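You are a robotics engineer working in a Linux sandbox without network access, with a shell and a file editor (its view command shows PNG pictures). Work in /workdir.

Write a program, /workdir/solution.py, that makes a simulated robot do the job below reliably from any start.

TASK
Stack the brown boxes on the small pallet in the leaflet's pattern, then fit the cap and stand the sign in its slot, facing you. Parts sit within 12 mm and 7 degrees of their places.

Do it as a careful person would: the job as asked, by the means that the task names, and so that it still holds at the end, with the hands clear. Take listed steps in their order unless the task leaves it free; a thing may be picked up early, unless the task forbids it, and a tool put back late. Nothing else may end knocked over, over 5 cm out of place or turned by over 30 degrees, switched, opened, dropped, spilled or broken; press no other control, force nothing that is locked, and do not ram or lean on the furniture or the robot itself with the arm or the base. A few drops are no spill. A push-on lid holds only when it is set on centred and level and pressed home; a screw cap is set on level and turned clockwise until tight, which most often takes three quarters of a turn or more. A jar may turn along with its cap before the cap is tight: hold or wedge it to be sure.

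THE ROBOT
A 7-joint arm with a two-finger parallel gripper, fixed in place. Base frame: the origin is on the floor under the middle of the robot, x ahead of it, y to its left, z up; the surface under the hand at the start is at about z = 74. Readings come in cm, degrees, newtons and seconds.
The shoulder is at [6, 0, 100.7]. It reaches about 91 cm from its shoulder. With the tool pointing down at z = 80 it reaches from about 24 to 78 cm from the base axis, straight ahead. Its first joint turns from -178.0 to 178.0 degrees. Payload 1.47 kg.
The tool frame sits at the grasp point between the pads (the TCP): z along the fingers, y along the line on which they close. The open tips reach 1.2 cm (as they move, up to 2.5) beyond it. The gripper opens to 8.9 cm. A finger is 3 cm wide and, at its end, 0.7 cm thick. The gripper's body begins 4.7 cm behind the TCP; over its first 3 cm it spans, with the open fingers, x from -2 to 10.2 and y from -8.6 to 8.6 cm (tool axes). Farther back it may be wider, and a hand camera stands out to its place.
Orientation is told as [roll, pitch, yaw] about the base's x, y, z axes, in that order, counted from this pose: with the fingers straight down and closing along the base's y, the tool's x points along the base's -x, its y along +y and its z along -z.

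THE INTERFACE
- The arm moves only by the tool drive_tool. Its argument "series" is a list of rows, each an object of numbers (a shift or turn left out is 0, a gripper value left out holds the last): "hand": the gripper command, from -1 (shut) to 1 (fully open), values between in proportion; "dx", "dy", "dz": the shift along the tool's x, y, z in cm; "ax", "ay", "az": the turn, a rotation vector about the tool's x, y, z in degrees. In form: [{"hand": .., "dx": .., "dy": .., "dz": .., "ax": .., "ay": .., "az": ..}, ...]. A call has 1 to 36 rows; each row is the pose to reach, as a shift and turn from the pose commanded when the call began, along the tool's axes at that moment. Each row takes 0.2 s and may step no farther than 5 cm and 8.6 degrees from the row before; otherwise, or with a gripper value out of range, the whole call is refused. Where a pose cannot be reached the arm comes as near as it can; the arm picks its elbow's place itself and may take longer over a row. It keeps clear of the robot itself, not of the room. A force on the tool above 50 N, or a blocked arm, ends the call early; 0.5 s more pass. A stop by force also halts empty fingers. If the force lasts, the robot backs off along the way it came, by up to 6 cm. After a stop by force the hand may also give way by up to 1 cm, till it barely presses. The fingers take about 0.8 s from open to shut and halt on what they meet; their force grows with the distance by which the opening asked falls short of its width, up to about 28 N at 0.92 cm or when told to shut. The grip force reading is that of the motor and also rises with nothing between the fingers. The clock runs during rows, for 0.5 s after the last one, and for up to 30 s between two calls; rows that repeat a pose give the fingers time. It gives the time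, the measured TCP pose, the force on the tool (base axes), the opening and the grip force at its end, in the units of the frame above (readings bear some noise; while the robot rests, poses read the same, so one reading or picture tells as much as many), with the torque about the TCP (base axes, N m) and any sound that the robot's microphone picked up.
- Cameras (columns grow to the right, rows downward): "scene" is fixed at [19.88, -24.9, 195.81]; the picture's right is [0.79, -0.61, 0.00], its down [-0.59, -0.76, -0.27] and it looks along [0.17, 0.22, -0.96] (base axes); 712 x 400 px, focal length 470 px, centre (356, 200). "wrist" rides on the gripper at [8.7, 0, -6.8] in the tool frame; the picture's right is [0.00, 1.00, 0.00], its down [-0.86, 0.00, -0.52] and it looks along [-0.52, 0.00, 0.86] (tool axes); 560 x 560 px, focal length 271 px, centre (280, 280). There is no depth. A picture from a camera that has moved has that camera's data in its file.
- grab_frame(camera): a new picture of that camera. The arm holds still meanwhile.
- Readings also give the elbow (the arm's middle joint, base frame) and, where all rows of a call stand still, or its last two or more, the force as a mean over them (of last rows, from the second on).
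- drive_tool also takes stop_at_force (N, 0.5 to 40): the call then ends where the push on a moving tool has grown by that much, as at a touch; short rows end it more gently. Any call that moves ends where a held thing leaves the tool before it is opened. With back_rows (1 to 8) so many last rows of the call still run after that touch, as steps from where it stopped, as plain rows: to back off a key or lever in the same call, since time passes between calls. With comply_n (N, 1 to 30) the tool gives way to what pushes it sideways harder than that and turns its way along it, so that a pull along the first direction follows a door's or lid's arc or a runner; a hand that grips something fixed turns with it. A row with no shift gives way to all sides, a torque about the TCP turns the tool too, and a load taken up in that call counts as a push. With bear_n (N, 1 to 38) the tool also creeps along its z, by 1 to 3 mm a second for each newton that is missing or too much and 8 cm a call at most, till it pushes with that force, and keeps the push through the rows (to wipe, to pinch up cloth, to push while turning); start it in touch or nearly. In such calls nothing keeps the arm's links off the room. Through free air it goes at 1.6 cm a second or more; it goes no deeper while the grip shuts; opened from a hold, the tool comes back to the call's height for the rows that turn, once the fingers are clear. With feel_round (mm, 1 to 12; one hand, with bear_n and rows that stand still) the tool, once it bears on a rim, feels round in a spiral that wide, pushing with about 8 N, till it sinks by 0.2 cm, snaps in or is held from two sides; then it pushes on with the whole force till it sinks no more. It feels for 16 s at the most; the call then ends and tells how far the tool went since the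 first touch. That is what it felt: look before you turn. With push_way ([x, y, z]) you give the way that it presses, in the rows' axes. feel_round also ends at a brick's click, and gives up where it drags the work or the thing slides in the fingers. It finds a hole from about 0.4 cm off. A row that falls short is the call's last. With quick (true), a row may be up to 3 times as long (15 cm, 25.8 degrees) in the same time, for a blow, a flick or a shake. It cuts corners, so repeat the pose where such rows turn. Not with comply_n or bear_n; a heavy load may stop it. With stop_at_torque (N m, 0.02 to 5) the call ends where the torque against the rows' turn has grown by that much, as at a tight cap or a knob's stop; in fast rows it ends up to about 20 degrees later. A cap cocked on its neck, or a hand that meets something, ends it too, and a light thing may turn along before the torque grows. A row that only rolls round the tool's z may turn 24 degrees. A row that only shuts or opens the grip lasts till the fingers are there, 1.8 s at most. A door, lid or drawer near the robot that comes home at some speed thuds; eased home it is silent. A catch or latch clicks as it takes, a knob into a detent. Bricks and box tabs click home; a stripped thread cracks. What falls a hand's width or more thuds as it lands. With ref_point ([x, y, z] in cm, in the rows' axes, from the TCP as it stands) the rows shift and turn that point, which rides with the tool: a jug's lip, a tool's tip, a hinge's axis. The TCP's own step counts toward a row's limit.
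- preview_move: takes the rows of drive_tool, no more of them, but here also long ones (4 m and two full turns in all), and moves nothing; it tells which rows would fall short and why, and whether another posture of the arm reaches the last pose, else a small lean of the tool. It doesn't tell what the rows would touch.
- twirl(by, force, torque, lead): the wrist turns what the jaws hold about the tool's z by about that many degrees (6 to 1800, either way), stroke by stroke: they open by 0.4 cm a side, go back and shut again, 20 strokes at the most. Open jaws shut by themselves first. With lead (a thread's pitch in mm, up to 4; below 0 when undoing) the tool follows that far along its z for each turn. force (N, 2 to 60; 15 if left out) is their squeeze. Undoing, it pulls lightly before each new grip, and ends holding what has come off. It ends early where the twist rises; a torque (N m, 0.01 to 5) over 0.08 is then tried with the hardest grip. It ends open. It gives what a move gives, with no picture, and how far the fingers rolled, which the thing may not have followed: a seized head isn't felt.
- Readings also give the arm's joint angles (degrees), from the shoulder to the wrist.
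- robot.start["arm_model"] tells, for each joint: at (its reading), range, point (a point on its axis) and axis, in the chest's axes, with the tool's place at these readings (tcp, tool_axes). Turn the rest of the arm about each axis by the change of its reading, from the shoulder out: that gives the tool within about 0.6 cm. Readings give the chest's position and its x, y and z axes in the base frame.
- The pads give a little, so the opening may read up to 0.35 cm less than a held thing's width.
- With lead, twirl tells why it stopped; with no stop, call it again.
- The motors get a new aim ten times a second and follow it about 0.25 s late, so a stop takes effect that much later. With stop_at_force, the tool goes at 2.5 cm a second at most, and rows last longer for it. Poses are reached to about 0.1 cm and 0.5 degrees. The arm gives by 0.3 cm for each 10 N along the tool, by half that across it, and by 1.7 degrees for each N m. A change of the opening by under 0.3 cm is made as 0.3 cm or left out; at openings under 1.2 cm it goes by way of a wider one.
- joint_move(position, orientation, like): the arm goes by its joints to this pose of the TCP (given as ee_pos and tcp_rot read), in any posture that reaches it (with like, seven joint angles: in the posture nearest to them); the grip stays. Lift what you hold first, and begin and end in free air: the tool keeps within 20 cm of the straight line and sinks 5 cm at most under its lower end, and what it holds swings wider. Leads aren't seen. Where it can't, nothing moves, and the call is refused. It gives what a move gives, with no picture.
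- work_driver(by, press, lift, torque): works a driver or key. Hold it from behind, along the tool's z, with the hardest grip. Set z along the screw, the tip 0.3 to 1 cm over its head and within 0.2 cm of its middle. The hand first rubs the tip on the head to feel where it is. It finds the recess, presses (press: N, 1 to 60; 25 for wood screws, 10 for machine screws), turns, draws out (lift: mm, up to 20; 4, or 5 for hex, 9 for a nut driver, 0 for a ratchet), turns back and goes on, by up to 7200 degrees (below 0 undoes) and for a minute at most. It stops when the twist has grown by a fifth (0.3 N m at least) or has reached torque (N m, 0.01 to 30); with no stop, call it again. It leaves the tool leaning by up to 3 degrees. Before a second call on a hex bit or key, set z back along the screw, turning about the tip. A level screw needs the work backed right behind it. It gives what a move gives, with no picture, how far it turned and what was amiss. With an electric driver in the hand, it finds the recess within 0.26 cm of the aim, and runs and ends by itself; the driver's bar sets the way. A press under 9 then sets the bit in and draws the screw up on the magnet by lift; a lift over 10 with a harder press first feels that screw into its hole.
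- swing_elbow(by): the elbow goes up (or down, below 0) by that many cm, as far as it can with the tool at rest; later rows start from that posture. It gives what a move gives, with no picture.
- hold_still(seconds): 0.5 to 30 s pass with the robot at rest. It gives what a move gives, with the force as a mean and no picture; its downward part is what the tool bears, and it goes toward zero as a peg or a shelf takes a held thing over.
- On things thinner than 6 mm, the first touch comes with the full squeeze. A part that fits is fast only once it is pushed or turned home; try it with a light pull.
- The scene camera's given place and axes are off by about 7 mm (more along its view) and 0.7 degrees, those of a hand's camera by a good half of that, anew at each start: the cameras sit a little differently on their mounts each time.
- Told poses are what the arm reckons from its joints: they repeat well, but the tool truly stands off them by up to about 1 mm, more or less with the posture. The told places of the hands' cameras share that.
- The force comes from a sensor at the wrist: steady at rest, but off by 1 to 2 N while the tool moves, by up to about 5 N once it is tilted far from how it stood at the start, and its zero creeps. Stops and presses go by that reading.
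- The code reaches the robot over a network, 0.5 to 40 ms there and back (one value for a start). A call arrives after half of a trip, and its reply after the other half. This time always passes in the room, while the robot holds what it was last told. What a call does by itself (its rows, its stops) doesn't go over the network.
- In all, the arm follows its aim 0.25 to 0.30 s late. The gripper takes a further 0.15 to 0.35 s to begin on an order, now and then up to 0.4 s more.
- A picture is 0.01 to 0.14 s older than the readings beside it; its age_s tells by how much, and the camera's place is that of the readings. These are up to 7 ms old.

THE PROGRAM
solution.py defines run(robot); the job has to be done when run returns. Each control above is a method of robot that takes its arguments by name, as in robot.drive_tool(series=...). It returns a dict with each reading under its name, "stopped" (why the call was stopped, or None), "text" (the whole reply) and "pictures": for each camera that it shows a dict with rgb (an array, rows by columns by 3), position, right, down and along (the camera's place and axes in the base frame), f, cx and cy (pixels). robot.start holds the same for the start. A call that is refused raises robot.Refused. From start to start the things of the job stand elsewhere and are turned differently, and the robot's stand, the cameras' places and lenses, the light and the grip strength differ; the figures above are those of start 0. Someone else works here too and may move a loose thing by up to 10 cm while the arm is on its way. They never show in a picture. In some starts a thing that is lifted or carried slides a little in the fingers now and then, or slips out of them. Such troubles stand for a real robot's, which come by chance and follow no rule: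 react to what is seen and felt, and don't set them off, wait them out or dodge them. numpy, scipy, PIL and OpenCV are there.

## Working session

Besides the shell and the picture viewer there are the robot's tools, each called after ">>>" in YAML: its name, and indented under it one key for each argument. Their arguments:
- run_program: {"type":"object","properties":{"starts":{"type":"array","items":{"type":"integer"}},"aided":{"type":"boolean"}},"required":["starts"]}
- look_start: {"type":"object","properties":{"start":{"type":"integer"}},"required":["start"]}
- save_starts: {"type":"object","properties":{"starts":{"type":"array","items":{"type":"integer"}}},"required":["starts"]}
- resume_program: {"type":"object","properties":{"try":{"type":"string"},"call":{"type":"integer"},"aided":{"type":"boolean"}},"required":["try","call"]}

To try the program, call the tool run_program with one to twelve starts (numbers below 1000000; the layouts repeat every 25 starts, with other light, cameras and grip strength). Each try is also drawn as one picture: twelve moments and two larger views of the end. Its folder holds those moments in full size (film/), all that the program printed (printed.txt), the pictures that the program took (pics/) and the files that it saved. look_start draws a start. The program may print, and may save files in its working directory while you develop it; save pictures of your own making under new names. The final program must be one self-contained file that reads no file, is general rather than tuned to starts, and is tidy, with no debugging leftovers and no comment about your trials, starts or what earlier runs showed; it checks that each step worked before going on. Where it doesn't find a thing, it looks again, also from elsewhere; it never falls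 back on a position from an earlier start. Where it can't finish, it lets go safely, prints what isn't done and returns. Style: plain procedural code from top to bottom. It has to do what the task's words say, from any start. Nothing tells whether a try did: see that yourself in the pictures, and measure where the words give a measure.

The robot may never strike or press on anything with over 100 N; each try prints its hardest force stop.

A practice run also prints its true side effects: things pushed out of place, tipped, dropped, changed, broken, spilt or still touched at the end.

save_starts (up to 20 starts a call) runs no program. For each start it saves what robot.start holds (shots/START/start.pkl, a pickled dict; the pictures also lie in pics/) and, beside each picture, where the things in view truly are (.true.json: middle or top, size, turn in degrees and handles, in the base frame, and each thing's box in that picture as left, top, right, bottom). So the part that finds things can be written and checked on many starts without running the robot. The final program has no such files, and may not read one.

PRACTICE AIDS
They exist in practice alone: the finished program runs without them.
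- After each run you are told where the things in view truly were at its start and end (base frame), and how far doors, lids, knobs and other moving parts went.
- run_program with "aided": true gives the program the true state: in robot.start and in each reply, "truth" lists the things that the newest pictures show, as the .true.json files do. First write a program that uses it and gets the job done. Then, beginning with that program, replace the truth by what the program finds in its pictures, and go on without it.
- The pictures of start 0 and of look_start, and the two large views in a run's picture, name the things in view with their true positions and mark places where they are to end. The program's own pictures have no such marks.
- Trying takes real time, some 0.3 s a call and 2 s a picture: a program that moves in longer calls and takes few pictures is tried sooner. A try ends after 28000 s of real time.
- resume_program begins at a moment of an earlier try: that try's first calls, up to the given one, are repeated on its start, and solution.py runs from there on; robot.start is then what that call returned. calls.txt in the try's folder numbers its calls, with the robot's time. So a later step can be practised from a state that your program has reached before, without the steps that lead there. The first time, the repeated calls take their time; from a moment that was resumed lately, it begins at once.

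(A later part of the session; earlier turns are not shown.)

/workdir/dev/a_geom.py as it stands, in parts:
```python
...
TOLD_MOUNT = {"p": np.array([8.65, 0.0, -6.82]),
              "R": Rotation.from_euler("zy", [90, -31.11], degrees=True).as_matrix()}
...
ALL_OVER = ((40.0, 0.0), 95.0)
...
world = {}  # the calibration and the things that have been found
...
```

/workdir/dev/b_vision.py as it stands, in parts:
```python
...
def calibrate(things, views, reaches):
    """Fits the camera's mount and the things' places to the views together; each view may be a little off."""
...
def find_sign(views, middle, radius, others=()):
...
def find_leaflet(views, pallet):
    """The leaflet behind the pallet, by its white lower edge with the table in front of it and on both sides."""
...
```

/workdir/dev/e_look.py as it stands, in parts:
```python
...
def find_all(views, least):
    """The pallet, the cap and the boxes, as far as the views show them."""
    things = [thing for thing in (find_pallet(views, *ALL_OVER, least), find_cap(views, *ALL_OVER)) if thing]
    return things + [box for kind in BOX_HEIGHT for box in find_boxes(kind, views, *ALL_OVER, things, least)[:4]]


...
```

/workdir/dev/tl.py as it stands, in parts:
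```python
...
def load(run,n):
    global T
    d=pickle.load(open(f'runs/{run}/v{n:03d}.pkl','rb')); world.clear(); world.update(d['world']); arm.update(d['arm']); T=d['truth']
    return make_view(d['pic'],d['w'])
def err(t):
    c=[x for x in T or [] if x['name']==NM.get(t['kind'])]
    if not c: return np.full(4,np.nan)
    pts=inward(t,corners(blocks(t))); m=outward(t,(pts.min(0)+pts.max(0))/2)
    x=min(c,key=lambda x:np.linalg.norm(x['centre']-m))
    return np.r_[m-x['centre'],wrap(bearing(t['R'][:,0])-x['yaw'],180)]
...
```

```bash
cd /workdir && sed -n 158,200p dev/b_vision.py; cat dev/c_motion.py dev/d_plan.py
```

```text
# ---------------------------------------------------------------- fitting edges

def edge_matches(thing, view, reach, others=()):
    """Points on a thing's edges, the edges' normals in the picture and where the picture has each edge.

    Also gives how many points were looked for. The reach of the search is in cm."""
    camera = camera_of(view)
    kind = thing["kind"]
    rows, steps = [], []
    for a, b, inside, step in lines(kind, inward(thing, camera["p"])):
        count = int(np.sqrt(40 * np.linalg.norm(b - a)))
        for share in (np.arange(count) + 0.5) / count:
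            point = a + share * (b - a)
            rows.append((point, point + 0.05 * unit(b - a), point + 0.05 * unit(inside - point)))
            steps.append(step)
    rows = outward(thing, np.reshape(rows, (-1, 3, 3)))
    # An outline can't be made out in front of more cardboard.
    blurred = hidden(camera["p"], 3 * rows[:, 0] - 2 * camera["p"], all_blocks(others), 0.2)
    blurred &= np.array([step == "outline" for step in steps], bool)
    seen = np.flatnonzero(in_sight(view, rows[:, 0], all_blocks([thing, *others])) & ~blurred)
    if len(seen) == 0:
        return np.zeros((0, 3)), np.zeros((0, 2)), np.zeros((0, 2)), 0
    points, steps = rows[seen, 0], [steps[i] for i in seen]
    pixels = project(view, points)
    tangents = unit(project(view, rows[seen, 1]) - pixels)
    normals = tangents[:, ::-1] * (1, -1)
    normals *= np.where(((project(view, rows[seen, 2]) - pixels) * normals).sum(axis=1) < 0, -1, 1)[:, None]
    reaches = np.clip(reach * view["f"] / np.linalg.norm(points - camera["p"], axis=1), 2.0, 30.0)[:, None]
    offsets = np.arange(-np.ceil(reaches.max()) - 3, np.ceil(reaches.max()) + 3.1, 0.5)
    places = pixels[:, None] + offsets[:, None] * normals[:, None]
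    profile = sum(sample(view["rgb"], places + side * tangents[:, None]) for side in (-1.2, 0, 1.2))
    change = (np.roll(profile, -2, axis=1) - np.roll(profile, 2, axis=1)) / profile.mean(axis=1, keepdims=True)
    change = np.stack([change.mean(axis=2) / 2, change[..., 0] - change[..., 1], change[..., 2] - change[..., 1]], 2)
    strength = np.linalg.norm(change, axis=2)
    for step in set(steps):
        these = np.array([other == step for other in steps])
        if isinstance(step, str):
            tints = {"brown", *(face[4] for face in faces(kind))} - {"dark"} if step == "outline" else {step}
            own = sum(sample(tint_map(view, tint), places[these]) for tint in tints)
            strength[these] *= (0.1 + 0.9 * np.roll(own, -4, axis=1)) * (1 - 0.8 * np.roll(own, 4, axis=1))
        else:
            strength[these] = change[these] @ unit(np.multiply(step, (0.5, 1, 1)))
# ---------------------------------------------------------------- the arm's shape and reach

def hand_axes(heading, tilt=0.0):
    """Fingers down with the camera toward the heading; a tilt points the fingers that way."""
    return turn("z", heading) @ turn("y", -tilt) @ FINGERS_DOWN


def wrist_place(tool):
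    along = tool["R"][:, 2]
    flange = tool["p"] - 24.7 * along - SHOULDER
    return SHOULDER + flange - 7.6 * unit(flange - along * (flange @ along))


def stretch(tool):
    return float(np.linalg.norm(wrist_place(tool) - SHOULDER))


def to_polar(tool):
    """A tool pose as seen from the shoulder: azimuth, radius, height, roll of the wrist and lean."""
    azimuth = bearing(tool["p"] - SHOULDER)
    axes = turn("z", -azimuth) @ tool["R"]
    lean = swing(-UP, axes[:, 2])
    return np.r_[azimuth, span(tool["p"], SHOULDER), tool["p"][2], bearing(spin(-lean) @ axes[:, 0]), lean]


def from_polar(polar):
    azimuth, radius, height, roll = polar[:4]
    place = SHOULDER + turn("z", azimuth) @ (radius, 0, height - SHOULDER[2])
    return pose(place, turn("z", azimuth) @ spin(polar[4:]) @ hand_axes(roll))


def reachable(tool):
    return 16 < stretch(tool) < LONGEST_STRETCH and tool["R"][2, 2] < -0.5 and abs(to_polar(tool)[3]) < 150


def drawn_in(tool):
    """The pose, brought toward the shoulder as far as the arm's length demands."""
    while stretch(tool) > LONGEST_STRETCH + 0.2 and span(tool["p"], SHOULDER) > 20:
        tool = shifted(tool, 0.2 * unit((SHOULDER - tool["p"]) * (1, 1, 0)))
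    return tool


def arm_blocks(tool, opening):
    """The hand without its finger tips, the camera, the wrist and the forearm."""
    wrist = wrist_place(tool)
    length = min(stretch(tool), 64.8)
    slope = np.arcsin((wrist - SHOULDER)[2] / length) - np.arccos(min(1, (length ** 2 + 347) / (70.24 * length)))
    forearm = pose(wrist, turn("z", bearing(wrist - SHOULDER)) @ turn("y", -np.degrees(slope)))
    return (palm_blocks(tool, opening) + blocks(forearm, [((-35, -8, -5), (5, 8, 5))])
            + blocks(tool, [((6, -2.4, -11), (11.5, 2.4, -4.6)), ((0, -2, -16), (10, 2, -8)),
                            ((-4.8, -4.8, -30), (4.8, 4.8, -15))]))


def room_for(tool, opening, solid):
    """How much more room than they need the fingers and the arm have at a pose."""
    return min(clearance(finger_blocks(tool, opening), solid) - 0.2, clearance(arm_blocks(tool, opening), solid) - 0.5)


def others(this):
    """All the known things but this one, which may be a moved copy or None."""
    return [thing for thing in world["things"] if thing["name"] != (this or {}).get("name") and not thing.get("lost")]


def obstacles(this):
    return all_blocks(others(this)) + [(np.array([0, 0, world["table"] - 5]), np.eye(3), np.array([150, 150, 5]))]


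# ---------------------------------------------------------------- moving

def note(reply):
    """Keeps a reply's readings; raises where the held thing has left the fingers."""
    arm["tool"] = pose(reply["ee_pos"] + arm["offset"], turn("xyz", reply["tcp_rot"]) @ np.diag([-1.0, 1, -1]))
    arm.update(opening=reply["grip_width"], force=np.array(reply["wrist_force"]), joints=reply["joint angles"],
               stopped=reply["stopped"])
    held = arm["held"]
    if held:
        held.update(compose(arm["tool"], arm["grip"]))
        if arm["opening"] < arm["held_opening"] / 2 or "left the tool" in (arm["stopped"] or ""):
            arm["held"] = None
            held["lost"] = True
            raise RuntimeError(f"the {held['kind']} slipped out of the fingers")


def look():
    view = make_view(arm["robot"].grab_frame(camera="wrist")["pictures"]["wrist"], arm["opening"])
    arm["offset"] = arm["offset"] + 0.3 * (view["tool"]["p"] - arm["tool"]["p"])
    arm["tool"] = view["tool"]
    return view


def follow(path, **how):
    """Drives the tool through a list of poses; False where the robot stopped on the way."""
    base = arm["tool"]
    while path:
        rows = []
        for goal in path[:36]:
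            step = compose(invert(base), goal)
            twist = spin_of(step["R"])
            if rows and np.linalg.norm(twist) > 165:
                break
            rows.append(dict(zip(("dx", "dy", "dz", "ax", "ay", "az"), np.r_[step["p"], twist].tolist())))
        note(arm["robot"].drive_tool(series=rows, **how))
        if arm["stopped"]:
            return False
        base, path = path[len(rows) - 1], path[len(rows):]
    return True


def line(start, goal, step=3.0):
    twist = spin_of(goal["R"] @ start["R"].T)
    count = int(max(np.linalg.norm(goal["p"] - start["p"]) / step, np.linalg.norm(twist) / 7)) + 1
    return [nudged(start, np.r_[goal["p"] - start["p"], twist] * (i + 1) / count) for i in range(count)]


def move(goal, step=3.0, **how):
    return follow(line(arm["tool"], goal, step) + [goal], **how)


def settle(goal, within=0.05):
    """Takes up what a move has left of the way."""
    for _ in range(3):
        if np.linalg.norm(outward(goal, (0, 0, 5)) - outward(arm["tool"], (0, 0, 5))) > within:
            move(goal, stop_at_force=6)


def set_opening(opening):
    note(arm["robot"].drive_tool(series=[{"hand": float(np.clip(2 * opening / FULL_OPENING - 1, -1, 1))}]))


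def joint_move(goal):
    azimuth, radius, _, roll = to_polar(goal)[:4]
    angles = Rotation.from_matrix(goal["R"] @ np.diag([-1.0, 1, -1])).as_euler("xyz", degrees=True)
    try:
        note(arm["robot"].joint_move(position=goal["p"].tolist(), orientation=angles.tolist(),
                                     like=[float(a) for a in (azimuth, radius - 50, 0, 170 - radius, 0, 60, -roll)]))
    except arm["robot"].Refused:
        return False
    return not arm["stopped"]


def polar_path(start, end):
    change = end - start
    length = np.hypot(np.radians(change[0]) * max(start[1], end[1]), np.hypot(change[1], change[2]))
    twist = max(abs(change[0] + change[3]), abs(change[0])) + np.linalg.norm(change[4:])
    twist += abs(change[0]) * np.radians(max(np.linalg.norm(start[4:]), np.linalg.norm(end[4:]))) * (abs(change[3]) > 5)
    count = int(max(length / 4.0, twist / 7.5)) + 1
    return [drawn_in(from_polar(start + change * (i + 1) / count)) for i in range(count)]


def travel(goal):
    """Goes up, round the shoulder at the least height that clears everything, and down to the goal."""
    if abs(arm["joints"][2]) > 50:
        note(arm["robot"].swing_elbow(by=15))
    solid = obstacles(arm["held"])
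    start, end = to_polar(arm["tool"]), to_polar(goal)

    def free(tool):
        moving = finger_blocks(tool, arm["opening"]) + arm_blocks(tool, arm["opening"])
        return clearance(moving + (blocks(compose(tool, arm["grip"])) if arm["held"] else []), solid) > 1.8

    high_start, high_end = start.copy(), end.copy()
    for height in max(start[2], end[2]) + np.arange(0, 30, 1.5):
        high_start[2] = high_end[2] = height
        across = polar_path(high_start, high_end)
        if all(free(tool) for tool in [drawn_in(from_polar(high_start))] + across):
            break
    else:
        raise RuntimeError("there is no free way for the arm")
    rise, sink = polar_path(start, high_start), polar_path(high_end, end)
    if not follow(rise + rise[-1:] + across + across[-1:] + sink + sink[-1:]):
        move(drawn_in(pose(np.r_[arm["tool"]["p"][:2], height + 8], arm["tool"]["R"])))
        if not (joint_move(drawn_in(shifted(across[-1], 8 * UP))) and move(sink[-1])):
            raise RuntimeError("the arm did not get to its goal")


def rise(by, **how):
    start = to_polar(arm["tool"])
    path = polar_path(start, start + by * np.eye(7)[2])
    return follow(path + path[-1:], **how)


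def viewpoint(target, roll=0.0, tilt=25.0, distance=27.0):
    """A pose from which the wrist camera has the target a little above the middle of its picture."""
    axes = hand_axes(bearing(target - SHOULDER) + roll, tilt)
    return drawn_in(pose(target - axes @ outward(TOLD_MOUNT, (0, -0.25 * distance, distance)), axes))


def look_from(tool):
    """Takes a picture from a pose, or from as much higher as it takes to keep clear of things."""
    while room_for(drawn_in(tool), arm["opening"], obstacles(arm["held"])) < 1.5:
        tool = shifted(tool, UP)
    travel(tool)
    return look()


def look_beside(tool, by):
    return [look_from(shifted(tool, side * by * tool["R"][:, 1])) for side in (-1, 1)]


def clear_hand(opening):
    """Sets the opening of the empty hand, lifting it first where it is among things."""
    if room_for(arm["tool"], FULL_OPENING, obstacles(None)) < 2.5:
        rise(6)
    set_opening(opening)


# ---------------------------------------------------------------- planning

def of_kind(*kinds):
    return [thing for thing in world["things"] if thing["kind"] in kinds]


def both_ways(goal):
    return [goal, {**goal, "R": goal["R"] @ turn("z", 180)}]


def miss(thing, goal):
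    """How far the worst corner of a thing is from its place, whichever way round it stands."""
    points = corners(blocks(thing))
    return min(np.linalg.norm(outward(way, inward(thing, points)) - points, axis=1).max() for way in both_ways(goal))


def stack_places():
    """The boxes' places, in an order in which only the last of a layer has a neighbour beside the fingers."""
    pallet = of_kind("pallet")[0]
    places, floor = [], 0.0
    for kind, side in LAYERS:
        for quarter in range(4):
            axes = pallet["R"] @ turn("z", 90 * side * (quarter + 1))
            middle = (side * (2.5 + BOX_GAP / 2), -5.5 - BOX_GAP / 2, floor + BOX_HEIGHT[kind] / 2)
            places.append(pose(pallet["p"] + axes @ middle, axes, kind=kind, aside=axes @ (0.5 * side, -0.5, 0)))
        floor += BOX_HEIGHT[kind]
    return places


def handle_of(thing):
    """The block that a thing is held by, and which of its axes is nearest to upright."""
    middle, axes, half = blocks(thing)[1 if thing["kind"] == "cap" else 0]
    return middle, axes, half, int(np.abs(axes[2]).argmax())


def fits(tool, opening, solid):
    return reachable(tool) and room_for(tool, opening, solid) > 0


def grips(thing, extra=()):
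    """The tool poses that can take a thing by two upright faces, the handiest first."""
    middle, axes, half, upright = handle_of(thing)
    up = axes[:, upright] * np.sign(axes[2, upright])
    solid = obstacles(thing) + all_blocks([thing, *extra])
    choices = [(abs(tilt - 1) / 10 + abs(offset) * 0.7, tilt, offset)
               for tilt in (0, 12, -12, 24, -24, 35, -35, 45, -45, 55) for offset in (0, 1, -1, 1.9, -1.9, 3.4, -3.4)]
    narrow = [axis for axis in range(3) if axis != upright and half[axis] < 2.8]
    for (cost, tilt, offset), across, way in product(sorted(choices), narrow, (1, -1)):
        along, width, slant = 3 - across - upright, 2 * half[across], np.sin(np.radians(tilt))
        ahead = way * axes[:, along]
        tool_axes = np.column_stack([ahead, np.cross(ahead, up), -up]) @ turn("y", tilt)
        for depth, spare in ((3.6, 2.0), (2.5, 2.0), (2.2, 1.2)) if abs(offset) < half[along] - 0.5 else ():
            depth = min(depth + abs(slant), 2 * half[upright] - 0.55) - 1.55 * abs(slant)
            tips = middle + (half[upright] - depth) * up + (offset + 1.2 * slant) * ahead
            tool = pose(tips - tip_length(width) * tool_axes[:, 2], tool_axes)
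            if fits(tool, width + spare, solid):
                yield {**tool, "up": up, "width": width, "opening": width + spare, "cost": cost - spare}
                break


def plan_carry(thing, goals):
    """The handiest pair of a grip and a goal at which that grip can let the thing go, or None."""
    solid = obstacles(thing)
    best, least = None, np.inf
    for grip in grips(thing):
        if grip["cost"] > least:
            break
        for rank, goal in enumerate(goals):
            tool = compose(goal, compose(invert(thing), grip))
            cost = grip["cost"] + 0.02 * rank + sum((to_polar(end)[3] / 130) ** 4 for end in (grip, tool))
            if cost < least and fits(tool, grip["width"] + RELEASE + 0.4, solid):
                best, least = (grip, goal), cost
    return best


def on_table(thing, overhang=0.0):
    points = corners(blocks(thing))[:, :2].tolist()
    return all(cv2.pointPolygonTest(world["outline"], point, True) > -overhang for point in points)


def way_in(thing):
    """The room that a far thing needs to be drawn straight into reach."""
    back = (SHOULDER - thing["p"]) * (1, 1, 0)
    return all_blocks(shifted(thing, by * unit(back)) for by in np.arange(3, np.linalg.norm(back) - 67, 3))


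def free_spots(thing, stances=(np.eye(3),), count=24):
    """Poses on the table with room all round and away from the pallet, the nearest first."""
    solid = all_blocks(others(thing)) + blocks(of_kind("pallet")[0], [((-14, -14, -3), (14, 14, 20))])
    solid += [block for other in others(thing) if other["kind"] in BOX_HEIGHT for block in way_in(other)]
    places = [(azimuth, SHOULDER + turn("z", azimuth) @ (radius, 0, 0))
              for radius in range(34, 68, 3) for azimuth in np.arange(-100, 101, 170 / radius)]
    spots = []
    for azimuth, place in sorted(places, key=lambda entry: span(entry[1], thing["p"])):
        for axes in [turn("z", azimuth + yaw) @ stance for yaw in range(0, 360, 45) for stance in stances]:
            spot = pose(place, axes, kind=thing["kind"])
            spot["p"][2] += world["table"] - corners(blocks(spot))[:, 2].min()
            if on_table(spot) and clearance(blocks(spot), solid) > 3:
                spots.append(spot)
        if len(spots) >= count:
            break
    return spots


def spots_on_end(box):
    """Poses on its end from which a tumbled box can be laid the right way up."""
    spots = []
    for spot in free_spots(box, (turn("y", 90), turn("y", -90)), 400)[::7]:
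        flat = np.r_[spot["p"][:2], world["table"] + BOX_HEIGHT[box["kind"]] / 2]
        if plan_carry({**box, **spot}, [pose(flat, turn("z", yaw)) for yaw in range(0, 360, 45)]):
            spots.append(spot)
    return spots


def pressing_poses(thing):
    """Poses in which the shut finger tips bear on a thing's top, each with the point that they touch."""
    middle, axes, half, upright = handle_of(thing)
    narrow, long = sorted((half[axis] * axes[:, axis] for axis in range(3) if axis != upright), key=np.linalg.norm)
    for roll, tilt in ((0, 30), (0, 45), (20, 45), (20, 52), (35, 52), (35, 58), (0, 5), (90, 25), (50, 25)):
        for side in {roll, -roll}:
            tool_axes = hand_axes(bearing(middle - SHOULDER) + side, tilt)
            for along, across in product((0, 0.25, -0.25), (0, 0.55, -0.55)):
                point = middle + half[upright] * UP + along * long + across * narrow
                yield pose(point - tool_axes @ (-1.3, 0, tip_length(0)), tool_axes), point


def easy_to_grip(thing):
    farther = shifted(thing, 1.5 * unit((thing["p"] - SHOULDER) * (1, 1, 0)))
    return all(next(grips(there), {"cost": np.inf})["cost"] < 1.5 for there in (farther, thing))


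def plan_drag(thing, room):
    """A pressing pose and the shortest chain of shifts to where the thing is easy to grip, or None."""
    solid = all_blocks(others(thing))
    room = min(room, clearance(blocks(thing), solid) - 0.05)
    _, axes, half = blocks(thing)[0]
    steps = [(1, 0), (-1, 0), (0, 1), (0, -1), (1, 1), (1, -1), (-1, 1), (-1, -1)]
    grid = 1.5 * of_kind("pallet")[0]["R"][:, :2]
    easy = {(0, 0): False}
    for tool, point in pressing_poses(thing):
        # A step must leave the line of the load inside the thing's foot, or it would tip.
        lever = TABLE_FRICTION * (point[2] - world["table"])
        loads = [0.8 * (point - thing["p"]) * (1, 1, 0) + lever * unit(grid @ step) for step in steps]
        safe = [step for step, load in zip(steps, loads) if (np.abs(load @ axes) < half - 0.4).all()]
        ways = {(0, 0): []}
        queue = [(0, 0)] if fits(tool, 0, solid) else []
        for cell in queue:
            if cell not in easy:
                easy[cell] = easy_to_grip(shifted(thing, grid @ cell))
            if easy[cell]:
                return tool, ways[cell]
            for new in [(cell[0] + x, cell[1] + y) for x, y in safe]:
                if new not in ways and len(ways[cell]) < 20:
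                    ways[new] = ways[cell] + [grid @ new]
                    moved, hand = shifted(thing, grid @ new), shifted(tool, grid @ new)
                    if on_table(moved, 1.5) and clearance(blocks(moved), solid) > room and fits(hand, 0, solid):
                        queue.append(new)
    return None


def lies_over(thing, place):
    """Whether a thing is in the way of something that is lifted from a place or lowered to it."""
    return any(clearance(blocks(thing), blocks(shifted(place, height * UP))) < -0.7 for height in range(1, 16, 2))


def hemmed_in(box, place):
    """Whether filling a place would leave no room to grip a box that can be gripped now."""
    return span(box["p"], place["p"]) < 22 and not any(grips(box, [place])) and any(grips(box))
```

```bash
cd /workdir && cat dev/e_look.py dev/f_job.py
```

```text
# ---------------------------------------------------------------- looking round

def lookout(azimuth, radius):
    return pose(SHOULDER + turn("z", azimuth) @ (radius, 0, 11), hand_axes(azimuth, 30))


def look_round(azimuths, radius):
    side = 1 if to_polar(arm["tool"])[0] > 0 else -1
    return [look_from(lookout(side * azimuth, radius)) for azimuth in azimuths]


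def find_all(views, least):
    """The pallet, the cap and the boxes, as far as the views show them."""
    things = [thing for thing in (find_pallet(views, *ALL_OVER, least), find_cap(views, *ALL_OVER)) if thing]
    return things + [box for kind in BOX_HEIGHT for box in find_boxes(kind, views, *ALL_OVER, things, least)[:4]]


def remember(things):
    world["things"] = [{**thing, "name": i} for i, thing in enumerate(things) if thing]


def survey():
    """Calibrates the wrist camera and finds everything on the table."""
    set_opening(FULL_OPENING)
    azimuth = to_polar(arm["tool"])[0]
    for radius, aside in product((48, 38, 58), (0, 25, -25, 50, -50)):
        if joint_move(lookout(azimuth + aside, radius)):
            break
    views = []
    for widest, count, radius in ((70, 5, 48), (88, 6, 58), (80, 5, 38)):
        views += look_round(np.linspace(widest, -widest, count), radius)
        balance_colours(views)
        remember(find_all(views, 0.35))
        if not of_kind("pallet"):
            continue
        views += [look_from(viewpoint(of_kind("pallet")[0]["p"], *how)) for how in ((-120, 0), (0, 25), (120, 10))]
        calibrate(world["things"], views, (0.8, 0.4, 0.2))
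        things = find_all(views, 0.55)
        calibrate(things, views, (0.3, 0.2))
        sign = find_sign(views, *ALL_OVER, things)
        if sign and len(things) == 2 + 4 * len(LAYERS):
            things += [sign, pose(sign["p"] - SIGN_TOP * UP, sign["R"], kind="holder")]
            world["outline"] = find_table(views, things)
            remember(things + [find_leaflet(views, things[0])])
            return
    raise RuntimeError("not all of the things were found")


def refind(thing, views):
    """Brings a thing's pose up to date; False, and the thing is lost, where it is not about where it was."""
    guesses = [shifted(thing, along * thing["R"][:, 0] * (1, 1, 0)) for along in (0, 0.6, -0.6, 2, -2, 3.5, -3.5, 5, -5)]
    seen = (best_of(guesses[:3], views, others(thing), 0.85)
            or best_of(guesses, views, others(thing), 0.55 - 0.15 * thing.get("false alarms", 0)))
    thing.update(seen or {"lost": True})
    return seen is not None


def look_about(middle, rolls, distance):
    clear_hand(FULL_OPENING)
    return [look_from(viewpoint(middle, roll, 15, distance)) for roll in rolls]


def look_over(middle):
    """Measures anew what stands uncovered about a place."""
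    views = look_about(middle, (-40, 40), 26)
    loose = of_kind("cap", *BOX_HEIGHT)
    for thing in loose:
        if span(thing["p"], middle) < 13 and not any(lies_over(other, thing) for other in loose if other is not thing):
            refind(thing, views)


def find_upright(thing, views, middle, radius):
    if thing["kind"] == "cap":
        return find_cap(views, middle, radius, others(thing))
    if thing["kind"] == "sign":
        return find_sign(views, middle, radius, others(thing))
    return next(iter(find_boxes(thing["kind"], views, middle, radius, others(thing))), None)


def search(thing):
    """Looks for a lost thing, first about where it was, then all over the table."""
    middle = np.r_[thing["p"][:2], world["table"] + 4]
    for wide in (False, True):
        views = look_round(np.linspace(85, -85, 9), 48) if wide else look_about(middle, (-70, 0, 70), 34)
        radius = 45 if wide else 24
        found = find_upright(thing, views, *(ALL_OVER if wide else (middle, radius)))
        if not found or found["score"] < 0.88:
            both = filter(None, (found, find_tumbled(thing["kind"], views, middle, radius, others(thing))))
            found = max(both, key=lambda guess: guess["score"] + 0.05 * (guess is found), default=None)
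        if found:
            if miss(found, thing) < 0.7:
                thing["false alarms"] = thing.get("false alarms", 0) + 1
            thing.update(found, lost=False)
            if clearance(blocks(thing), all_blocks(others(thing))) < 1.5:
                world["doubt"] = thing["p"]
            return
    raise RuntimeError(f"the {thing['kind']} was not found")


# ---------------------------------------------------------------- handling

def confirm(thing, views):
    before = dict(thing)
    if not refind(thing, views) or miss(thing, before) > 0.7:
        raise RuntimeError(f"the {thing['kind']} is not where it was")


def approach(thing, tool):
    """Looks at a thing from over a pose planned for it; gives that pose as it now should be."""
    relative = compose(invert(thing), tool)
    above = shifted(tool, HOVER * UP)
    confirm(thing, look_beside(above, 12) if thing["kind"] == "sign" else [look_from(above)])
    return drawn_in(compose(thing, relative))


def pick_up(thing, grip):
    clear_hand(grip["opening"])
    tool = approach(thing, grip)
    travel(shifted(tool, 7 * grip["up"]))
    if not move(tool, 0.5, stop_at_force=TOUCH) and arm["tool"]["p"][2] > tool["p"][2] + 0.4:
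        thing["lost"] = True
        raise RuntimeError(f"the fingers met something beside the {thing['kind']}")
    if thing["kind"] != "sign":
        confirm(thing, [look()])
    set_opening(0)
    if abs(arm["opening"] + 0.1 - grip["width"]) > min(0.45, 0.55 * grip["width"]):
        set_opening(grip["opening"])
        thing["lost"] = True
        raise RuntimeError(f"the fingers did not get hold of the {thing['kind']}")
    arm.update(held=thing, grip=centred(compose(invert(arm["tool"]), thing)), held_opening=arm["opening"])
    thing["carried"] = thing.get("carried", 0) + 1
    move(drawn_in(shifted(arm["tool"], 3 * UP)), 0.8)


def centred(grip):
    """A thing's pose in the tool's axes, squared and centred as the shut fingers leave it."""
    across = grip["R"][:, np.abs(grip["R"][1]).argmax()]
    squaring = spin(swing(across * np.sign(across[1]), np.array([0, 1.0, 0])))
    return pose(squaring @ grip["p"] * (1, 0, 1), squaring @ grip["R"], kind=grip["kind"])


def tool_for(goal):
    return compose(goal, invert(arm["grip"]))


def check_grip():
    """Measures how the held thing sits in the fingers, since it may have slid."""
    view, held = look(), arm["held"]
    x, y, z = view["tool"]["R"].T
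    freedom = [np.r_[x, 0, 0, 0], np.r_[0.1 * y, 0, 0, 0], np.r_[z, 0, 0, 0], np.r_[0, 0, 0, z], np.r_[0, 0, 0, 10 * y]]
    guesses = [nudged(held, np.r_[along * x - down * UP, pitch * y])
               for pitch, along, down in product((0, 15, -15), (0, 0.8, -0.8, 1.8, -1.8), (0, 0.8))]
    seen = (best_of(guesses[:6], [view], others(held), 0.8, freedom=freedom, reaches=(0.5, 0.25, 0.12))
            or best_of(guesses, [view], others(held), 0.5, freedom=freedom, reaches=(0.9, 0.5, 0.25, 0.12)))
    if seen and angle_between(seen["R"][:, 0], held["R"][:, 0]) < 2.5:
        seen = fit({**seen, "R": held["R"]}, [view], others(held), freedom[:-1], (0.25, 0.12))
    if seen:
        arm["grip"] = centred(compose(invert(view["tool"]), seen))


def set_down(goal):
    """Lowers the held thing to its goal, clear of its neighbours till the last moment, and lets it go as it bears."""
    thing = arm["held"]
    aside = goal.get("aside", np.zeros(3))
    lift = BOX_HEIGHT.get(thing["kind"], CAP_HEIGHT) + 3.0
    travel(tool_for(shifted(goal, aside + lift * UP)))
    for _ in range(2):
        check_grip()
        tool = tool_for(goal)
        if room_for(tool, arm["opening"] + RELEASE, obstacles(thing)) < -0.2:
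            raise RuntimeError(f"the {thing['kind']} has slid too far in the fingers")
        move(shifted(tool, aside + (lift - 1.0) * UP))
        if move(shifted(tool, aside + 0.5 * UP), 0.5, stop_at_force=TOUCH):
            settle(shifted(tool, 0.4 * UP), 0.1)
            if not move(shifted(tool, -1.2 * UP), 0.15, stop_at_force=TOUCH):
                if thing["p"][2] < goal["p"][2] + 0.4 and span(thing["p"], goal["p"]) < 0.5:
                    break
        move(shifted(tool, aside + lift * UP), 1.5)
    else:
        world["doubt"] = goal["p"]
        raise RuntimeError(f"the {thing['kind']} did not come to rest at its place")
    let_go(goal)
    refind(thing, [look()])


def let_go(goal):
    arm["held"].update(p=goal["p"], R=goal["R"])
    arm["held"] = None
    set_opening(arm["opening"] + RELEASE)
    rise(HOVER)


def put_aside():
    """Sets the held thing on a free spot of the table, another one at each go."""
    held = arm["held"]
    spots = [spot for spot in free_spots(held, count=200)
             if span(spot["p"], held["p"]) > 8 and fits(tool_for(spot), arm["opening"] + RELEASE, obstacles(held))]
    if not spots:
        raise RuntimeError(f"there is no free spot for the {held['kind']}")
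    set_down(spots[0])


def drag(thing):
    """Draws a thing over the table with the shut finger tips, toward where it can be gripped."""
    plan = plan_drag(thing, 1.2) or plan_drag(thing, 0.5)
    if not plan:
        raise RuntimeError(f"there is no way to get at the {thing['kind']}")
    clear_hand(FULL_OPENING)
    tool, shifts = approach(thing, plan[0]), plan[1][:6]
    set_opening(0)
    move(shifted(tool, 1.2 * UP), 0.5, stop_at_force=TOUCH)
    if move(shifted(tool, -0.8 * UP), 0.15, stop_at_force=3):
        thing["lost"] = True
        raise RuntimeError(f"the finger tips did not meet the {thing['kind']}")
    start = arm["tool"]
    stations = [start] + [shifted(start, shift) for shift in shifts]
    path = [row for a, b in zip(stations, stations[1:]) for row in line(a, b, 0.45)]
    follow(path + path[-1:], bear_n=4, push_way=(start["R"].T @ -UP).tolist())
    thing["p"] = thing["p"] + (arm["tool"]["p"] - start["p"]) * (1, 1, 0)
    rise(HOVER)
    set_opening(FULL_OPENING)
    refind(thing, [look()])


def bring(thing, goals):
    """Takes a thing to one of its goals or, where no grip does that, a step nearer to being able to."""
    for other in of_kind("cap", *BOX_HEIGHT):
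        if other["p"][2] > thing["p"][2] + 0.5 and lies_over(other, thing):
            return bring(other, [])
    plan = plan_carry(thing, goals)
    if not plan and any(grips(thing)):
        plan = plan_carry(thing, free_spots(thing, count=24)) or plan_carry(thing, free_spots(thing, count=400))
        if not plan and thing["kind"] in BOX_HEIGHT:
            plan = plan_carry(thing, spots_on_end(thing))
    if plan:
        pick_up(thing, plan[0])
        return set_down(plan[1])
    for box in loose_boxes():
        if box is not thing and clearance(blocks(box), blocks(thing) + way_in(thing)) < 1.5 and any(grips(box)):
            return bring(box, [])
    return drag(thing)


# ---------------------------------------------------------------- the job

def sits(thing, place):
    """Whether a thing is at a place; a box that has been handled again is let off more lightly."""
    allowed = min(0.25 + 0.2 * thing.get("carried", 0), 0.85) if thing["kind"] in BOX_HEIGHT else 0.85
    return thing["kind"] == place["kind"] and not thing.get("lost") and miss(thing, place) < allowed


def open_places():
    return [place for place in stack_places() if not any(sits(box, place) for box in of_kind(place["kind"]))]


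def loose_boxes():
    places = stack_places()
    return [box for box in of_kind(*BOX_HEIGHT) if not any(sits(box, place) for place in places)]


def fill(place):
    """One step toward a box at its place in the stack."""
    loose = loose_boxes()
    urgent = [box for box in loose if lies_over(box, place) or hemmed_in(box, place)]
    choice = [box for box in urgent + sorted(loose, key=lambda box: -span(box["p"], SHOULDER)) if box["kind"] == place["kind"]]
    chosen = next((box for box in choice if plan_carry(box, both_ways(place))), choice[0])
    in_the_way = [box for box in urgent if box is not chosen]
    if in_the_way:
        bring(in_the_way[0], [])
    else:
        bring(chosen, both_ways(place))
    if not any(other["kind"] == place["kind"] for other in open_places()):
        world["doubt"] = np.r_[of_kind("pallet")[0]["p"][:2], place["p"][2]]


def cap_place():
    """The cap's place, centred on the top layer as it stands."""
    pallet = of_kind("pallet")[0]
    points = inward(pallet, corners(all_blocks(of_kind(LAYERS[-1][0]))))
    middle = (points.min(axis=0) + points.max(axis=0))[:2] / 2
    return compose(pallet, pose(np.r_[middle, sum(BOX_HEIGHT.values()) + CAP_PLATE], np.eye(3), kind="cap"))


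def sign_place():
    return compose(of_kind("cap")[0], pose((0, 0, SIGN_HEIGHT + 0.05), np.eye(3), kind="sign"))


def slot_in(goal):
    """Feels for the slot with the held sign's tab, nearest places first, and lets the sign go in it."""
    tool = tool_for(goal)
    travel(shifted(tool, (RIDGE_HEIGHT + 3.5) * UP))
    move(shifted(tool, (RIDGE_HEIGHT + 0.6) * UP), 0.3, stop_at_force=TOUCH)
    rim = arm["tool"]["p"][2] - tool["p"][2] - (0 if arm["stopped"] else 0.6)
    for along, across in sorted(product(range(-3, 4), range(-1, 2)), key=lambda step: np.hypot(step[0], 1.3 * step[1])):
        aim = shifted(tool, goal["R"] @ (0.4 * along, 0.15 * across, 0))
        settle(shifted(aim, (rim + 0.6) * UP), 0.04)
        move(shifted(aim, -0.6 * UP), 0.12, stop_at_force=TOUCH + 1)
        height = arm["tool"]["p"][2] - tool["p"][2]
        if height < rim - 1.3:
            let_go(goal)
            return
        rim = max(rim, height)
        move(shifted(aim, (rim + 0.6) * UP), 0.5)
    raise RuntimeError("the sign did not go into its slot")


def stand_sign():
    sign, cap = of_kind("sign")[0], of_kind("cap")[0]
    # The side that faces away from the pallet in the holder comes to face the robot.
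    place = min(both_ways(sign_place()), key=lambda way: angle_between(turn("z", 45) @ way["R"][:, 0], sign["R"][:, 0]))
    in_cap = compose(invert(cap), place)
    if not arm["held"]:
        plan = plan_carry(sign, [place]) or plan_carry(sign, both_ways(place))
        if not plan:
            raise RuntimeError("there is no way to grip the sign")
        pick_up(sign, plan[0])
        in_cap = compose(invert(cap), plan[1])
    tool = tool_for(compose(cap, in_cap))
    confirm(cap, look_beside(shifted(tool, (RIDGE_HEIGHT + 3.5) * UP), 3))
    slot_in(compose(cap, in_cap))
    views = look_beside(shifted(tool, HOVER * UP), 12)
    refind(sign, views)
    refind(cap, views)


def still_to_do():
    if "outline" not in world:
        return ["finding the things"]
    left = [f"placing a {place['kind']} box" for place in open_places()]
    if left or not sits(of_kind("cap")[0], cap_place()):
        left.append("fitting the cap")
    if left or not sits(of_kind("sign")[0], sign_place()):
        left.append("standing the sign")
    return left


def do_next():
    """Does one step of the first thing that is still to be done."""
    lost = [thing for thing in world["things"] if thing.get("lost")]
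    if "outline" not in world:
        survey()
    elif arm["held"] and arm["held"]["kind"] != "sign":
        put_aside()
    elif arm["held"] and lost:
        slot_in(holder_place())
    elif lost:
        search(lost[0])
    elif "doubt" in world and not arm["held"]:
        look_over(world.pop("doubt"))
    elif open_places():
        fill(open_places()[0])
    elif not sits(of_kind("cap")[0], cap_place()):
        bring(of_kind("cap")[0], both_ways(cap_place()))
    else:
        stand_sign()


def holder_place():
    return {**shifted(of_kind("holder")[0], SIGN_TOP * UP), "kind": "sign"}


def leave_off(last_resort):
    """Puts away what is held, at the last resort by lowering it where it is, and lifts the hand clear."""
    if arm["held"] and last_resort:
        move(shifted(arm["tool"], (world["table"] - arm["tool"]["p"][2]) * UP), 0.3, stop_at_force=TOUCH)
        let_go(arm["held"])
    elif arm["held"] and arm["held"]["kind"] == "sign":
        slot_in(holder_place())
    elif arm["held"]:
        put_aside()
    rise(max(1.0, world["table"] + 32 - arm["tool"]["p"][2]))


def run(robot):
    arm.clear()
    world.clear()
    arm.update(robot=robot, offset=np.zeros(3), held=None)
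    world.update(mount=dict(TOLD_MOUNT), table=TABLE, things=[])
    note(robot.start)
    troubles = []
    for _ in range(MOST_STEPS):
        if not still_to_do() or (len(troubles) >= 5 and len(set(troubles[-5:])) == 1):
            break
        try:
            do_next()
        except (RuntimeError, robot.Refused) as trouble:
            print(f"Trouble: {trouble}")
            troubles.append((str(trouble), len(still_to_do())))
    for last_resort in (False, False, True):
        try:
            leave_off(last_resort)
            break
        except (RuntimeError, robot.Refused) as trouble:
            print(f"Trouble: {trouble}")
    print("Not done: " + ", ".join(still_to_do()) if still_to_do() else "Done.")
```

```bash
cd /workdir && cat dev/z_log.py dev/tl.py t.py lg.sh dev/sub.py dev/stats.py; ls runs | tr '\n' ' '
```

```text
# ==== development logging
import pickle as _pk, time as _tm, traceback as _tb
np.set_printoptions(precision=2,suppress=True,linewidth=220)
_NM={'bell':'bell box','lamp':'lamp box','pad':'pad box','pallet':'small pallet','cap':'pallet cap','sign':'header sign','leaflet':'leaflet'}
_D={'n':0,'pic':0,'truth':None,'f':None}
def _log(*a):
    print(*a,file=_D['f'],flush=True) if _D['f'] else None
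def _err(t):
    c=[x for x in _D['truth'] or [] if x['name']==_NM.get(t['kind'])]
    if not c: return ''
    pts=inward(t,corners(blocks(t))); m=outward(t,(pts.min(0)+pts.max(0))/2)
    x=min(c,key=lambda x:np.linalg.norm(x['centre']-m))
    return f"ERR {m-x['centre']} {wrap(bearing(t['R'][:,0])-x['yaw'],180):.0f} tilt {x['tilt']}"
class _Rob:
    def __init__(s,r): s.r=r; s.start=r.start; s.Refused=r.Refused
    def __getattr__(s,name):
        def call(**kw):
            _D['n']+=1
            try: o=getattr(s.r,name)(**kw)
            except s.r.Refused as e:
                _log('   #',_D['n'],name,'REFUSED',e); raise
            if name=='grab_frame':
                _D['pic']+=1; _D['truth']=o.get('truth')
                _pk.dump(dict(pic=o['pictures'][kw['camera']],truth=o.get('truth'),w=arm['opening'],world=world,arm={k:v for k,v in arm.items() if k!='robot'}),open('v%03d.pkl'%_D['pic'],'wb'))
                _log('   #',_D['n'],'pic',_D['pic'])
            else:
                _log('   #',_D['n'],name[:5],len(kw.get('series',[])),{k:v for k,v in kw.items() if k in('stop_at_force','bear_n')} or '','t',o['time'],o['ee_pos'],o['tcp_rot'],'F',o['wrist_force'],'w',o['grip_width'],np.round(o['joint angles']).astype(int),'el',round(o['elbow'][2]),(o['stopped'] or '')[:70],' '.join(l for l in o['text'].split('\n') if 'sound' in l or 'heard' in l or 'thud' in l))
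            return o
        return call
def _wrap(name,before=None,after=None):
    f=globals()[name]
    def g(*a,**k):
        if before: _log(name,before(*a,**k))
        try: r=f(*a,**k)
        except RuntimeError as e:
            if name=='do_next': _log('TROUBLE',e)
            raise
        if after: _log(name,'->',after(r,*a,**k))
        return r
    globals()[name]=g
def _th(t): return f"{t['kind']}{t.get('name','')} {t['p']} {bearing(t['R'][:,0]):.1f} up {t['R'][2]} s {t.get('score',0):.2f} e {t.get('edges',0):.2f}"
_wrap('survey',None,lambda r:f"mount {world['mount']['p']-TOLD_MOUNT['p']} "+''.join('\n     '+_th(t) for t in world['things']))
_wrap('pick_up',lambda t,g:_th(t)+f" grip {inward(t,g['p'])} {to_polar(g)[3:]} open {g['opening']:.1f}")
_wrap('set_down',lambda g:_th(g))
_wrap('drag',_th)
_wrap('look_over',str)
_wrap('slot_in',_th)
_wrap('search',_th,lambda r,t:_th(t)+' '+_err(t))
def _rf(t,v,*a,**k): _D['b']=dict(t); return ''
_wrap('refind',_rf,lambda r,t,v,*a,**k:f"{r} {_th(t)} moved {t['p']-_D['b']['p']} miss {miss(t,_D['b']):.2f} {_err(t)}")
def _cg(): _D['g']=arm['grip']; return ''
_wrap('check_grip',_cg,lambda r:f"{arm['grip']['p']-_D['g']['p']} {spin_of(arm['grip']['R']@_D['g']['R'].T)} {_err({**arm['held'],**compose(arm['tool'],arm['grip'])})}")
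_wrap('do_next')
_run=run
def run(robot):
    _D['f']=open('log.txt','w'); t0=_tm.process_time()
    try: _run(_Rob(robot))
    except Exception: _log(_tb.format_exc()); print(_tb.format_exc()[-400:])
    print('calls',_D['n'],'pics',_D['pic'],'cpu',round(_tm.process_time()-t0))
import sys,pickle,time,glob,json
exec(''.join(open('dev/'+f+'.py').read() for f in ('a_geom','b_vision','c_motion','d_plan','e_look','f_job')))
np.set_printoptions(precision=2,suppress=True,linewidth=200)
NM={'bell':'bell box','lamp':'lamp box','pad':'pad box','pallet':'small pallet','cap':'pallet cap','sign':'header sign','leaflet':'leaflet'}
def load(run,n):
    global T
    d=pickle.load(open(f'runs/{run}/v{n:03d}.pkl','rb')); world.clear(); world.update(d['world']); arm.update(d['arm']); T=d['truth']
    return make_view(d['pic'],d['w'])
def err(t):
    c=[x for x in T or [] if x['name']==NM.get(t['kind'])]
    if not c: return np.full(4,np.nan)
    pts=inward(t,corners(blocks(t))); m=outward(t,(pts.min(0)+pts.max(0))/2)
    x=min(c,key=lambda x:np.linalg.norm(x['centre']-m))
    return np.r_[m-x['centre'],wrap(bearing(t['R'][:,0])-x['yaw'],180)]
def draw(view,t,oth=(),size=640,reach=0.3,pad=25):
    q=project(view,corners(blocks(t))).clip(0,560); c=(q.min(0)+q.max(0))/2; h=(q.max(0)-q.min(0)).max()/2+pad; s=size/(2*h)
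    M=np.array([[s,0,-s*(c[0]-h)],[0,s,-s*(c[1]-h)]])
    im=cv2.warpAffine((view['rgb']-8).clip(0,255).astype(np.uint8),M,(size,size),flags=cv2.INTER_CUBIC)
    if reach:
      P,N,Tg,n=edge_matches(t,view,reach,oth)
      for a,b in zip(project(view,P),Tg):
        cv2.circle(im,tuple((M@np.r_[b,1]).round().astype(int).tolist()),2,(0,255,255),-1); cv2.circle(im,tuple((M@np.r_[a,1]).round().astype(int).tolist()),1,(255,0,0),-1)
    return im
def save(ims,cols=2):
    while len(ims)%cols: ims.append(ims[0]*0)
    cv2.imwrite('pics/m.png',np.vstack([np.hstack(ims[i:i+cols]) for i in range(0,len(ims),cols)])[...,::-1])
exec(open('dev/tl.py').read())
for r in sorted(glob.glob('runs/011*')):
    r=r[5:]; V=[load(r,n) for n in range(1,9)]; TT=sum([pickle.load(open(f'runs/{r}/v{n:03d}.pkl','rb'))['truth'] for n in range(1,9)],[]); T=TT
    world['mount']=dict(TOLD_MOUNT); t0=time.time()
    a=find_all(V[:5],.35); s0=a[0]['score']; calibrate(a,V,(.8,.4,.2)); th=find_all(V,.55); calibrate(th,V,(.3,.2)); sg=find_sign(V,*ALL_OVER,th); lf=find_leaflet(V,th[0])
    print(r,len(a),len(th),'%.2f %.2f min %.2f'%(s0,th[0]['score'],min(t['score'] for t in th)),err(th[0]),round(sg['score'],2),err(sg)[3].round(1),lf and err(lf)[3].round(),round(time.time()-t0))
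    for t in (th[1],th[3],th[7],th[11]):
        if r[-1] not in '37': continue
        t0=time.time(); o=[x for x in th+[sg] if x is not t]; W=sorted(V,key=lambda v:np.linalg.norm(project(v,t['p'][None])-(280,200)))[:3]; f=find_tumbled(t['kind'],W,t['p']+5,24,o); print('    ',t['kind'],f and (round(f['score'],2),round(miss(f,t),2)),round(time.time()-t0,1))
grep -v -E '^   #|^refind $|^check_grip $|^     ' runs/$1/log.txt | sed -e 's/up \[ *-\?0\. *-\?0\. *1\.\] //; s/s 0.00 e 0.00//; s/  */ /g'
def sub(f,*pairs):
    s=open(f).read()
    for x,y in pairs:
        assert s.count(x)==1,(s.count(x),x); s=s.replace(x,y)
    open(f,'w').write(s)
def fn(f,name,new):
    import re
    s=open(f).read(); i=s.index('\ndef '+name+'(')+1; m=re.search(r'\n\n\n(?=\S|$)',s[i:]); j=i+m.start() if m else len(s)
    open(f,'w').write(s[:i]+new.strip('\n')+s[j:] if new else s[:i]+s[j+3:])
import sys,glob,re,numpy as np
np.set_printoptions(precision=2,suppress=True)
S=[];M=[]
for f in sorted(sum([glob.glob(f'runs/{a}*/log.txt') for a in sys.argv[1:]],[])):
    L=open(f).read().split('\n'); out=[]; picks=0; cur=''; tries=0; el=999; j7=0; Fm=0; prev=''
    for l in L:
        if l.startswith('pick_up'): cur=l.split()[1]; picks+=1
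        if l.startswith('check_grip ->'):
            a,b=[np.array(x.split(),float) for x in re.findall(r'\[(.*?)\]',l)[:2]]
            if abs(a).max()>.27 or abs(b).max()>2: out.append(f'slide {cur} {a[[0,2]]} {b[1]:.1f} '+re.sub(' +',' ',l[l.find('ERR'):]))
        m=re.match(r'refind -> True .* s ([\d.]+) .* miss ([\d.]+)',l)
        if m:
            S.append(float(m[1]))
            if float(m[2])>.4: out.append(f'miss {cur} {m[2]}')
        if l.startswith('search'): 
            p=np.array(re.search(r'\[(.*?)\]',l)[1].split(),float)
            if '->' in l: out.append(f'found {l.split()[2]} {(p-p0)[:2]} z{p[2]:.1f} '+re.sub(' +',' ',re.search(r'up \[.*?\]',l)[0]))
            p0=p
        if l.startswith('TROUBLE'): out.append('!'+l[8:])
        m=re.search(r"F \[(.*?)\] w \S+ \[(.*?)\] el (\d+) ?(.*)",l)
        if m:
            el=min(el,int(m[3])); j7=max(j7,abs(int(m[2].split()[6]))); Fm=max(Fm,np.linalg.norm(eval(m[1])))
            if cur.startswith('sign') and "'stop_at_force': 5" in l: tries+=1
            if m[4].strip() and 'force on the tool changed' not in m[4] and 'left the tool' not in m[4]: out.append('STOP '+l.split()[1]+' '+m[4][:90])
        if 'REFUSED' in l or 'Traceback' in l: out.append(l.strip()[:80])
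    print(f.split('/')[1],'picks',picks,'ins',tries,'el',el,'j7',j7,'F %.0f'%Fm,*list(dict.fromkeys(out))[:9],sep=' | ' if 0 else ' ')
print('scores',np.percentile(S,[0,1,5,25]))
002_start1 004_start0 005_start0 006_start100 006_start101 006_start102 006_start103 006_start107 006_start112 006_start116 006_start119 007_start101 008_start0 009_start0 010_start1 010_start16 010_start4 011_start1 011_start12 011_start14 011_start18 011_start22 011_start3 011_start4 011_start7 011_start8 011_start9 012_start14 013_start14 
```

```bash
cd /workdir && cat > t.py <<'EOF'
exec(open('dev/tl.py').read())
for r in sorted(glob.glob('runs/011*')):
    r=r[5:]; V=[load(r,n) for n in range(1,9)]; TT=sum([pickle.load(open(f'runs/{r}/v{n:03d}.pkl','rb'))['truth'] for n in range(1,9)],[]); T=TT
    world['mount']=dict(TOLD_MOUNT); t0=time.time()
    a=find_all(V[:5],.35); s0=a[0]['score']; calibrate(a,V,(.8,.4,.2)); th=find_all(V[:5],.55); calibrate(th,V,(.3,.2)); sg=find_sign(V[:5],*ALL_OVER,th); lf=find_leaflet(V[:5],th[0])
    print(r,len(a),len(th),'%.2f %.2f min %.2f'%(s0,th[0]['score'],min(t['score'] for t in th)),err(th[0]),sg and (round(sg['score'],2),err(sg).round(2)),lf and (round(lf['score'],2),err(lf)[3].round()),round(time.time()-t0))
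EOF
python3 t.py
```

```text
011_start1 14 14 0.69 0.97 min 0.78 [-0.03 -0.07  0.   -0.02] (0.97, array([ 0.03, -0.13,  0.  , -0.12])) (0.76, np.float64(-0.0)) 23
011_start12 14 14 0.86 0.98 min 0.83 [0.03 0.16 0.   0.09] (0.9, array([ 0.2 ,  0.14,  0.  , -0.23])) (0.84, np.float64(0.0)) 23
011_start14 14 14 0.79 0.99 min 0.82 [-0.03  0.07  0.   -0.01] (0.94, array([-0.  ,  0.01,  0.  ,  0.03])) (0.81, np.float64(0.0)) 22
011_start18 14 14 0.51 0.98 min 0.79 [-0.07  0.04  0.    0.05] (0.98, array([-0.01,  0.04,  0.  , -0.09])) (0.92, np.float64(3.0)) 22
011_start22 14 14 0.94 0.95 min 0.65 [0.12 0.01 0.   0.01] (0.9, array([ 0.09, -0.01,  0.  , -0.07])) (0.86, np.float64(-0.0)) 21
011_start3 14 14 0.79 0.97 min 0.85 [ 0.04 -0.1   0.   -0.07] (0.94, array([ 0.06, -0.17,  0.  , -0.15])) (0.9, np.float64(-0.0)) 21
011_start4 14 14 0.77 0.97 min 0.83 [-0.1   0.03  0.   -0.06] (0.97, array([-0.1 , -0.03,  0.  ,  0.04])) (0.85, np.float64(-0.0)) 21
011_start7 14 14 0.49 0.98 min 0.82 [ 0.1  -0.1   0.    0.02] (0.98, array([ 0.13, -0.12,  0.  ,  0.01])) (0.85, np.float64(-0.0)) 21
011_start8 14 14 0.52 0.94 min 0.77 [-0.08 -0.07  0.   -0.04] (0.74, array([-0.1 , -0.11,  0.  , -0.5 ])) (0.79, np.float64(-0.0)) 21
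011_start9 13 14 0.67 0.97 min 0.81 [-0.01 -0.04  0.    0.04] None (0.84, np.float64(-0.0)) 21
```

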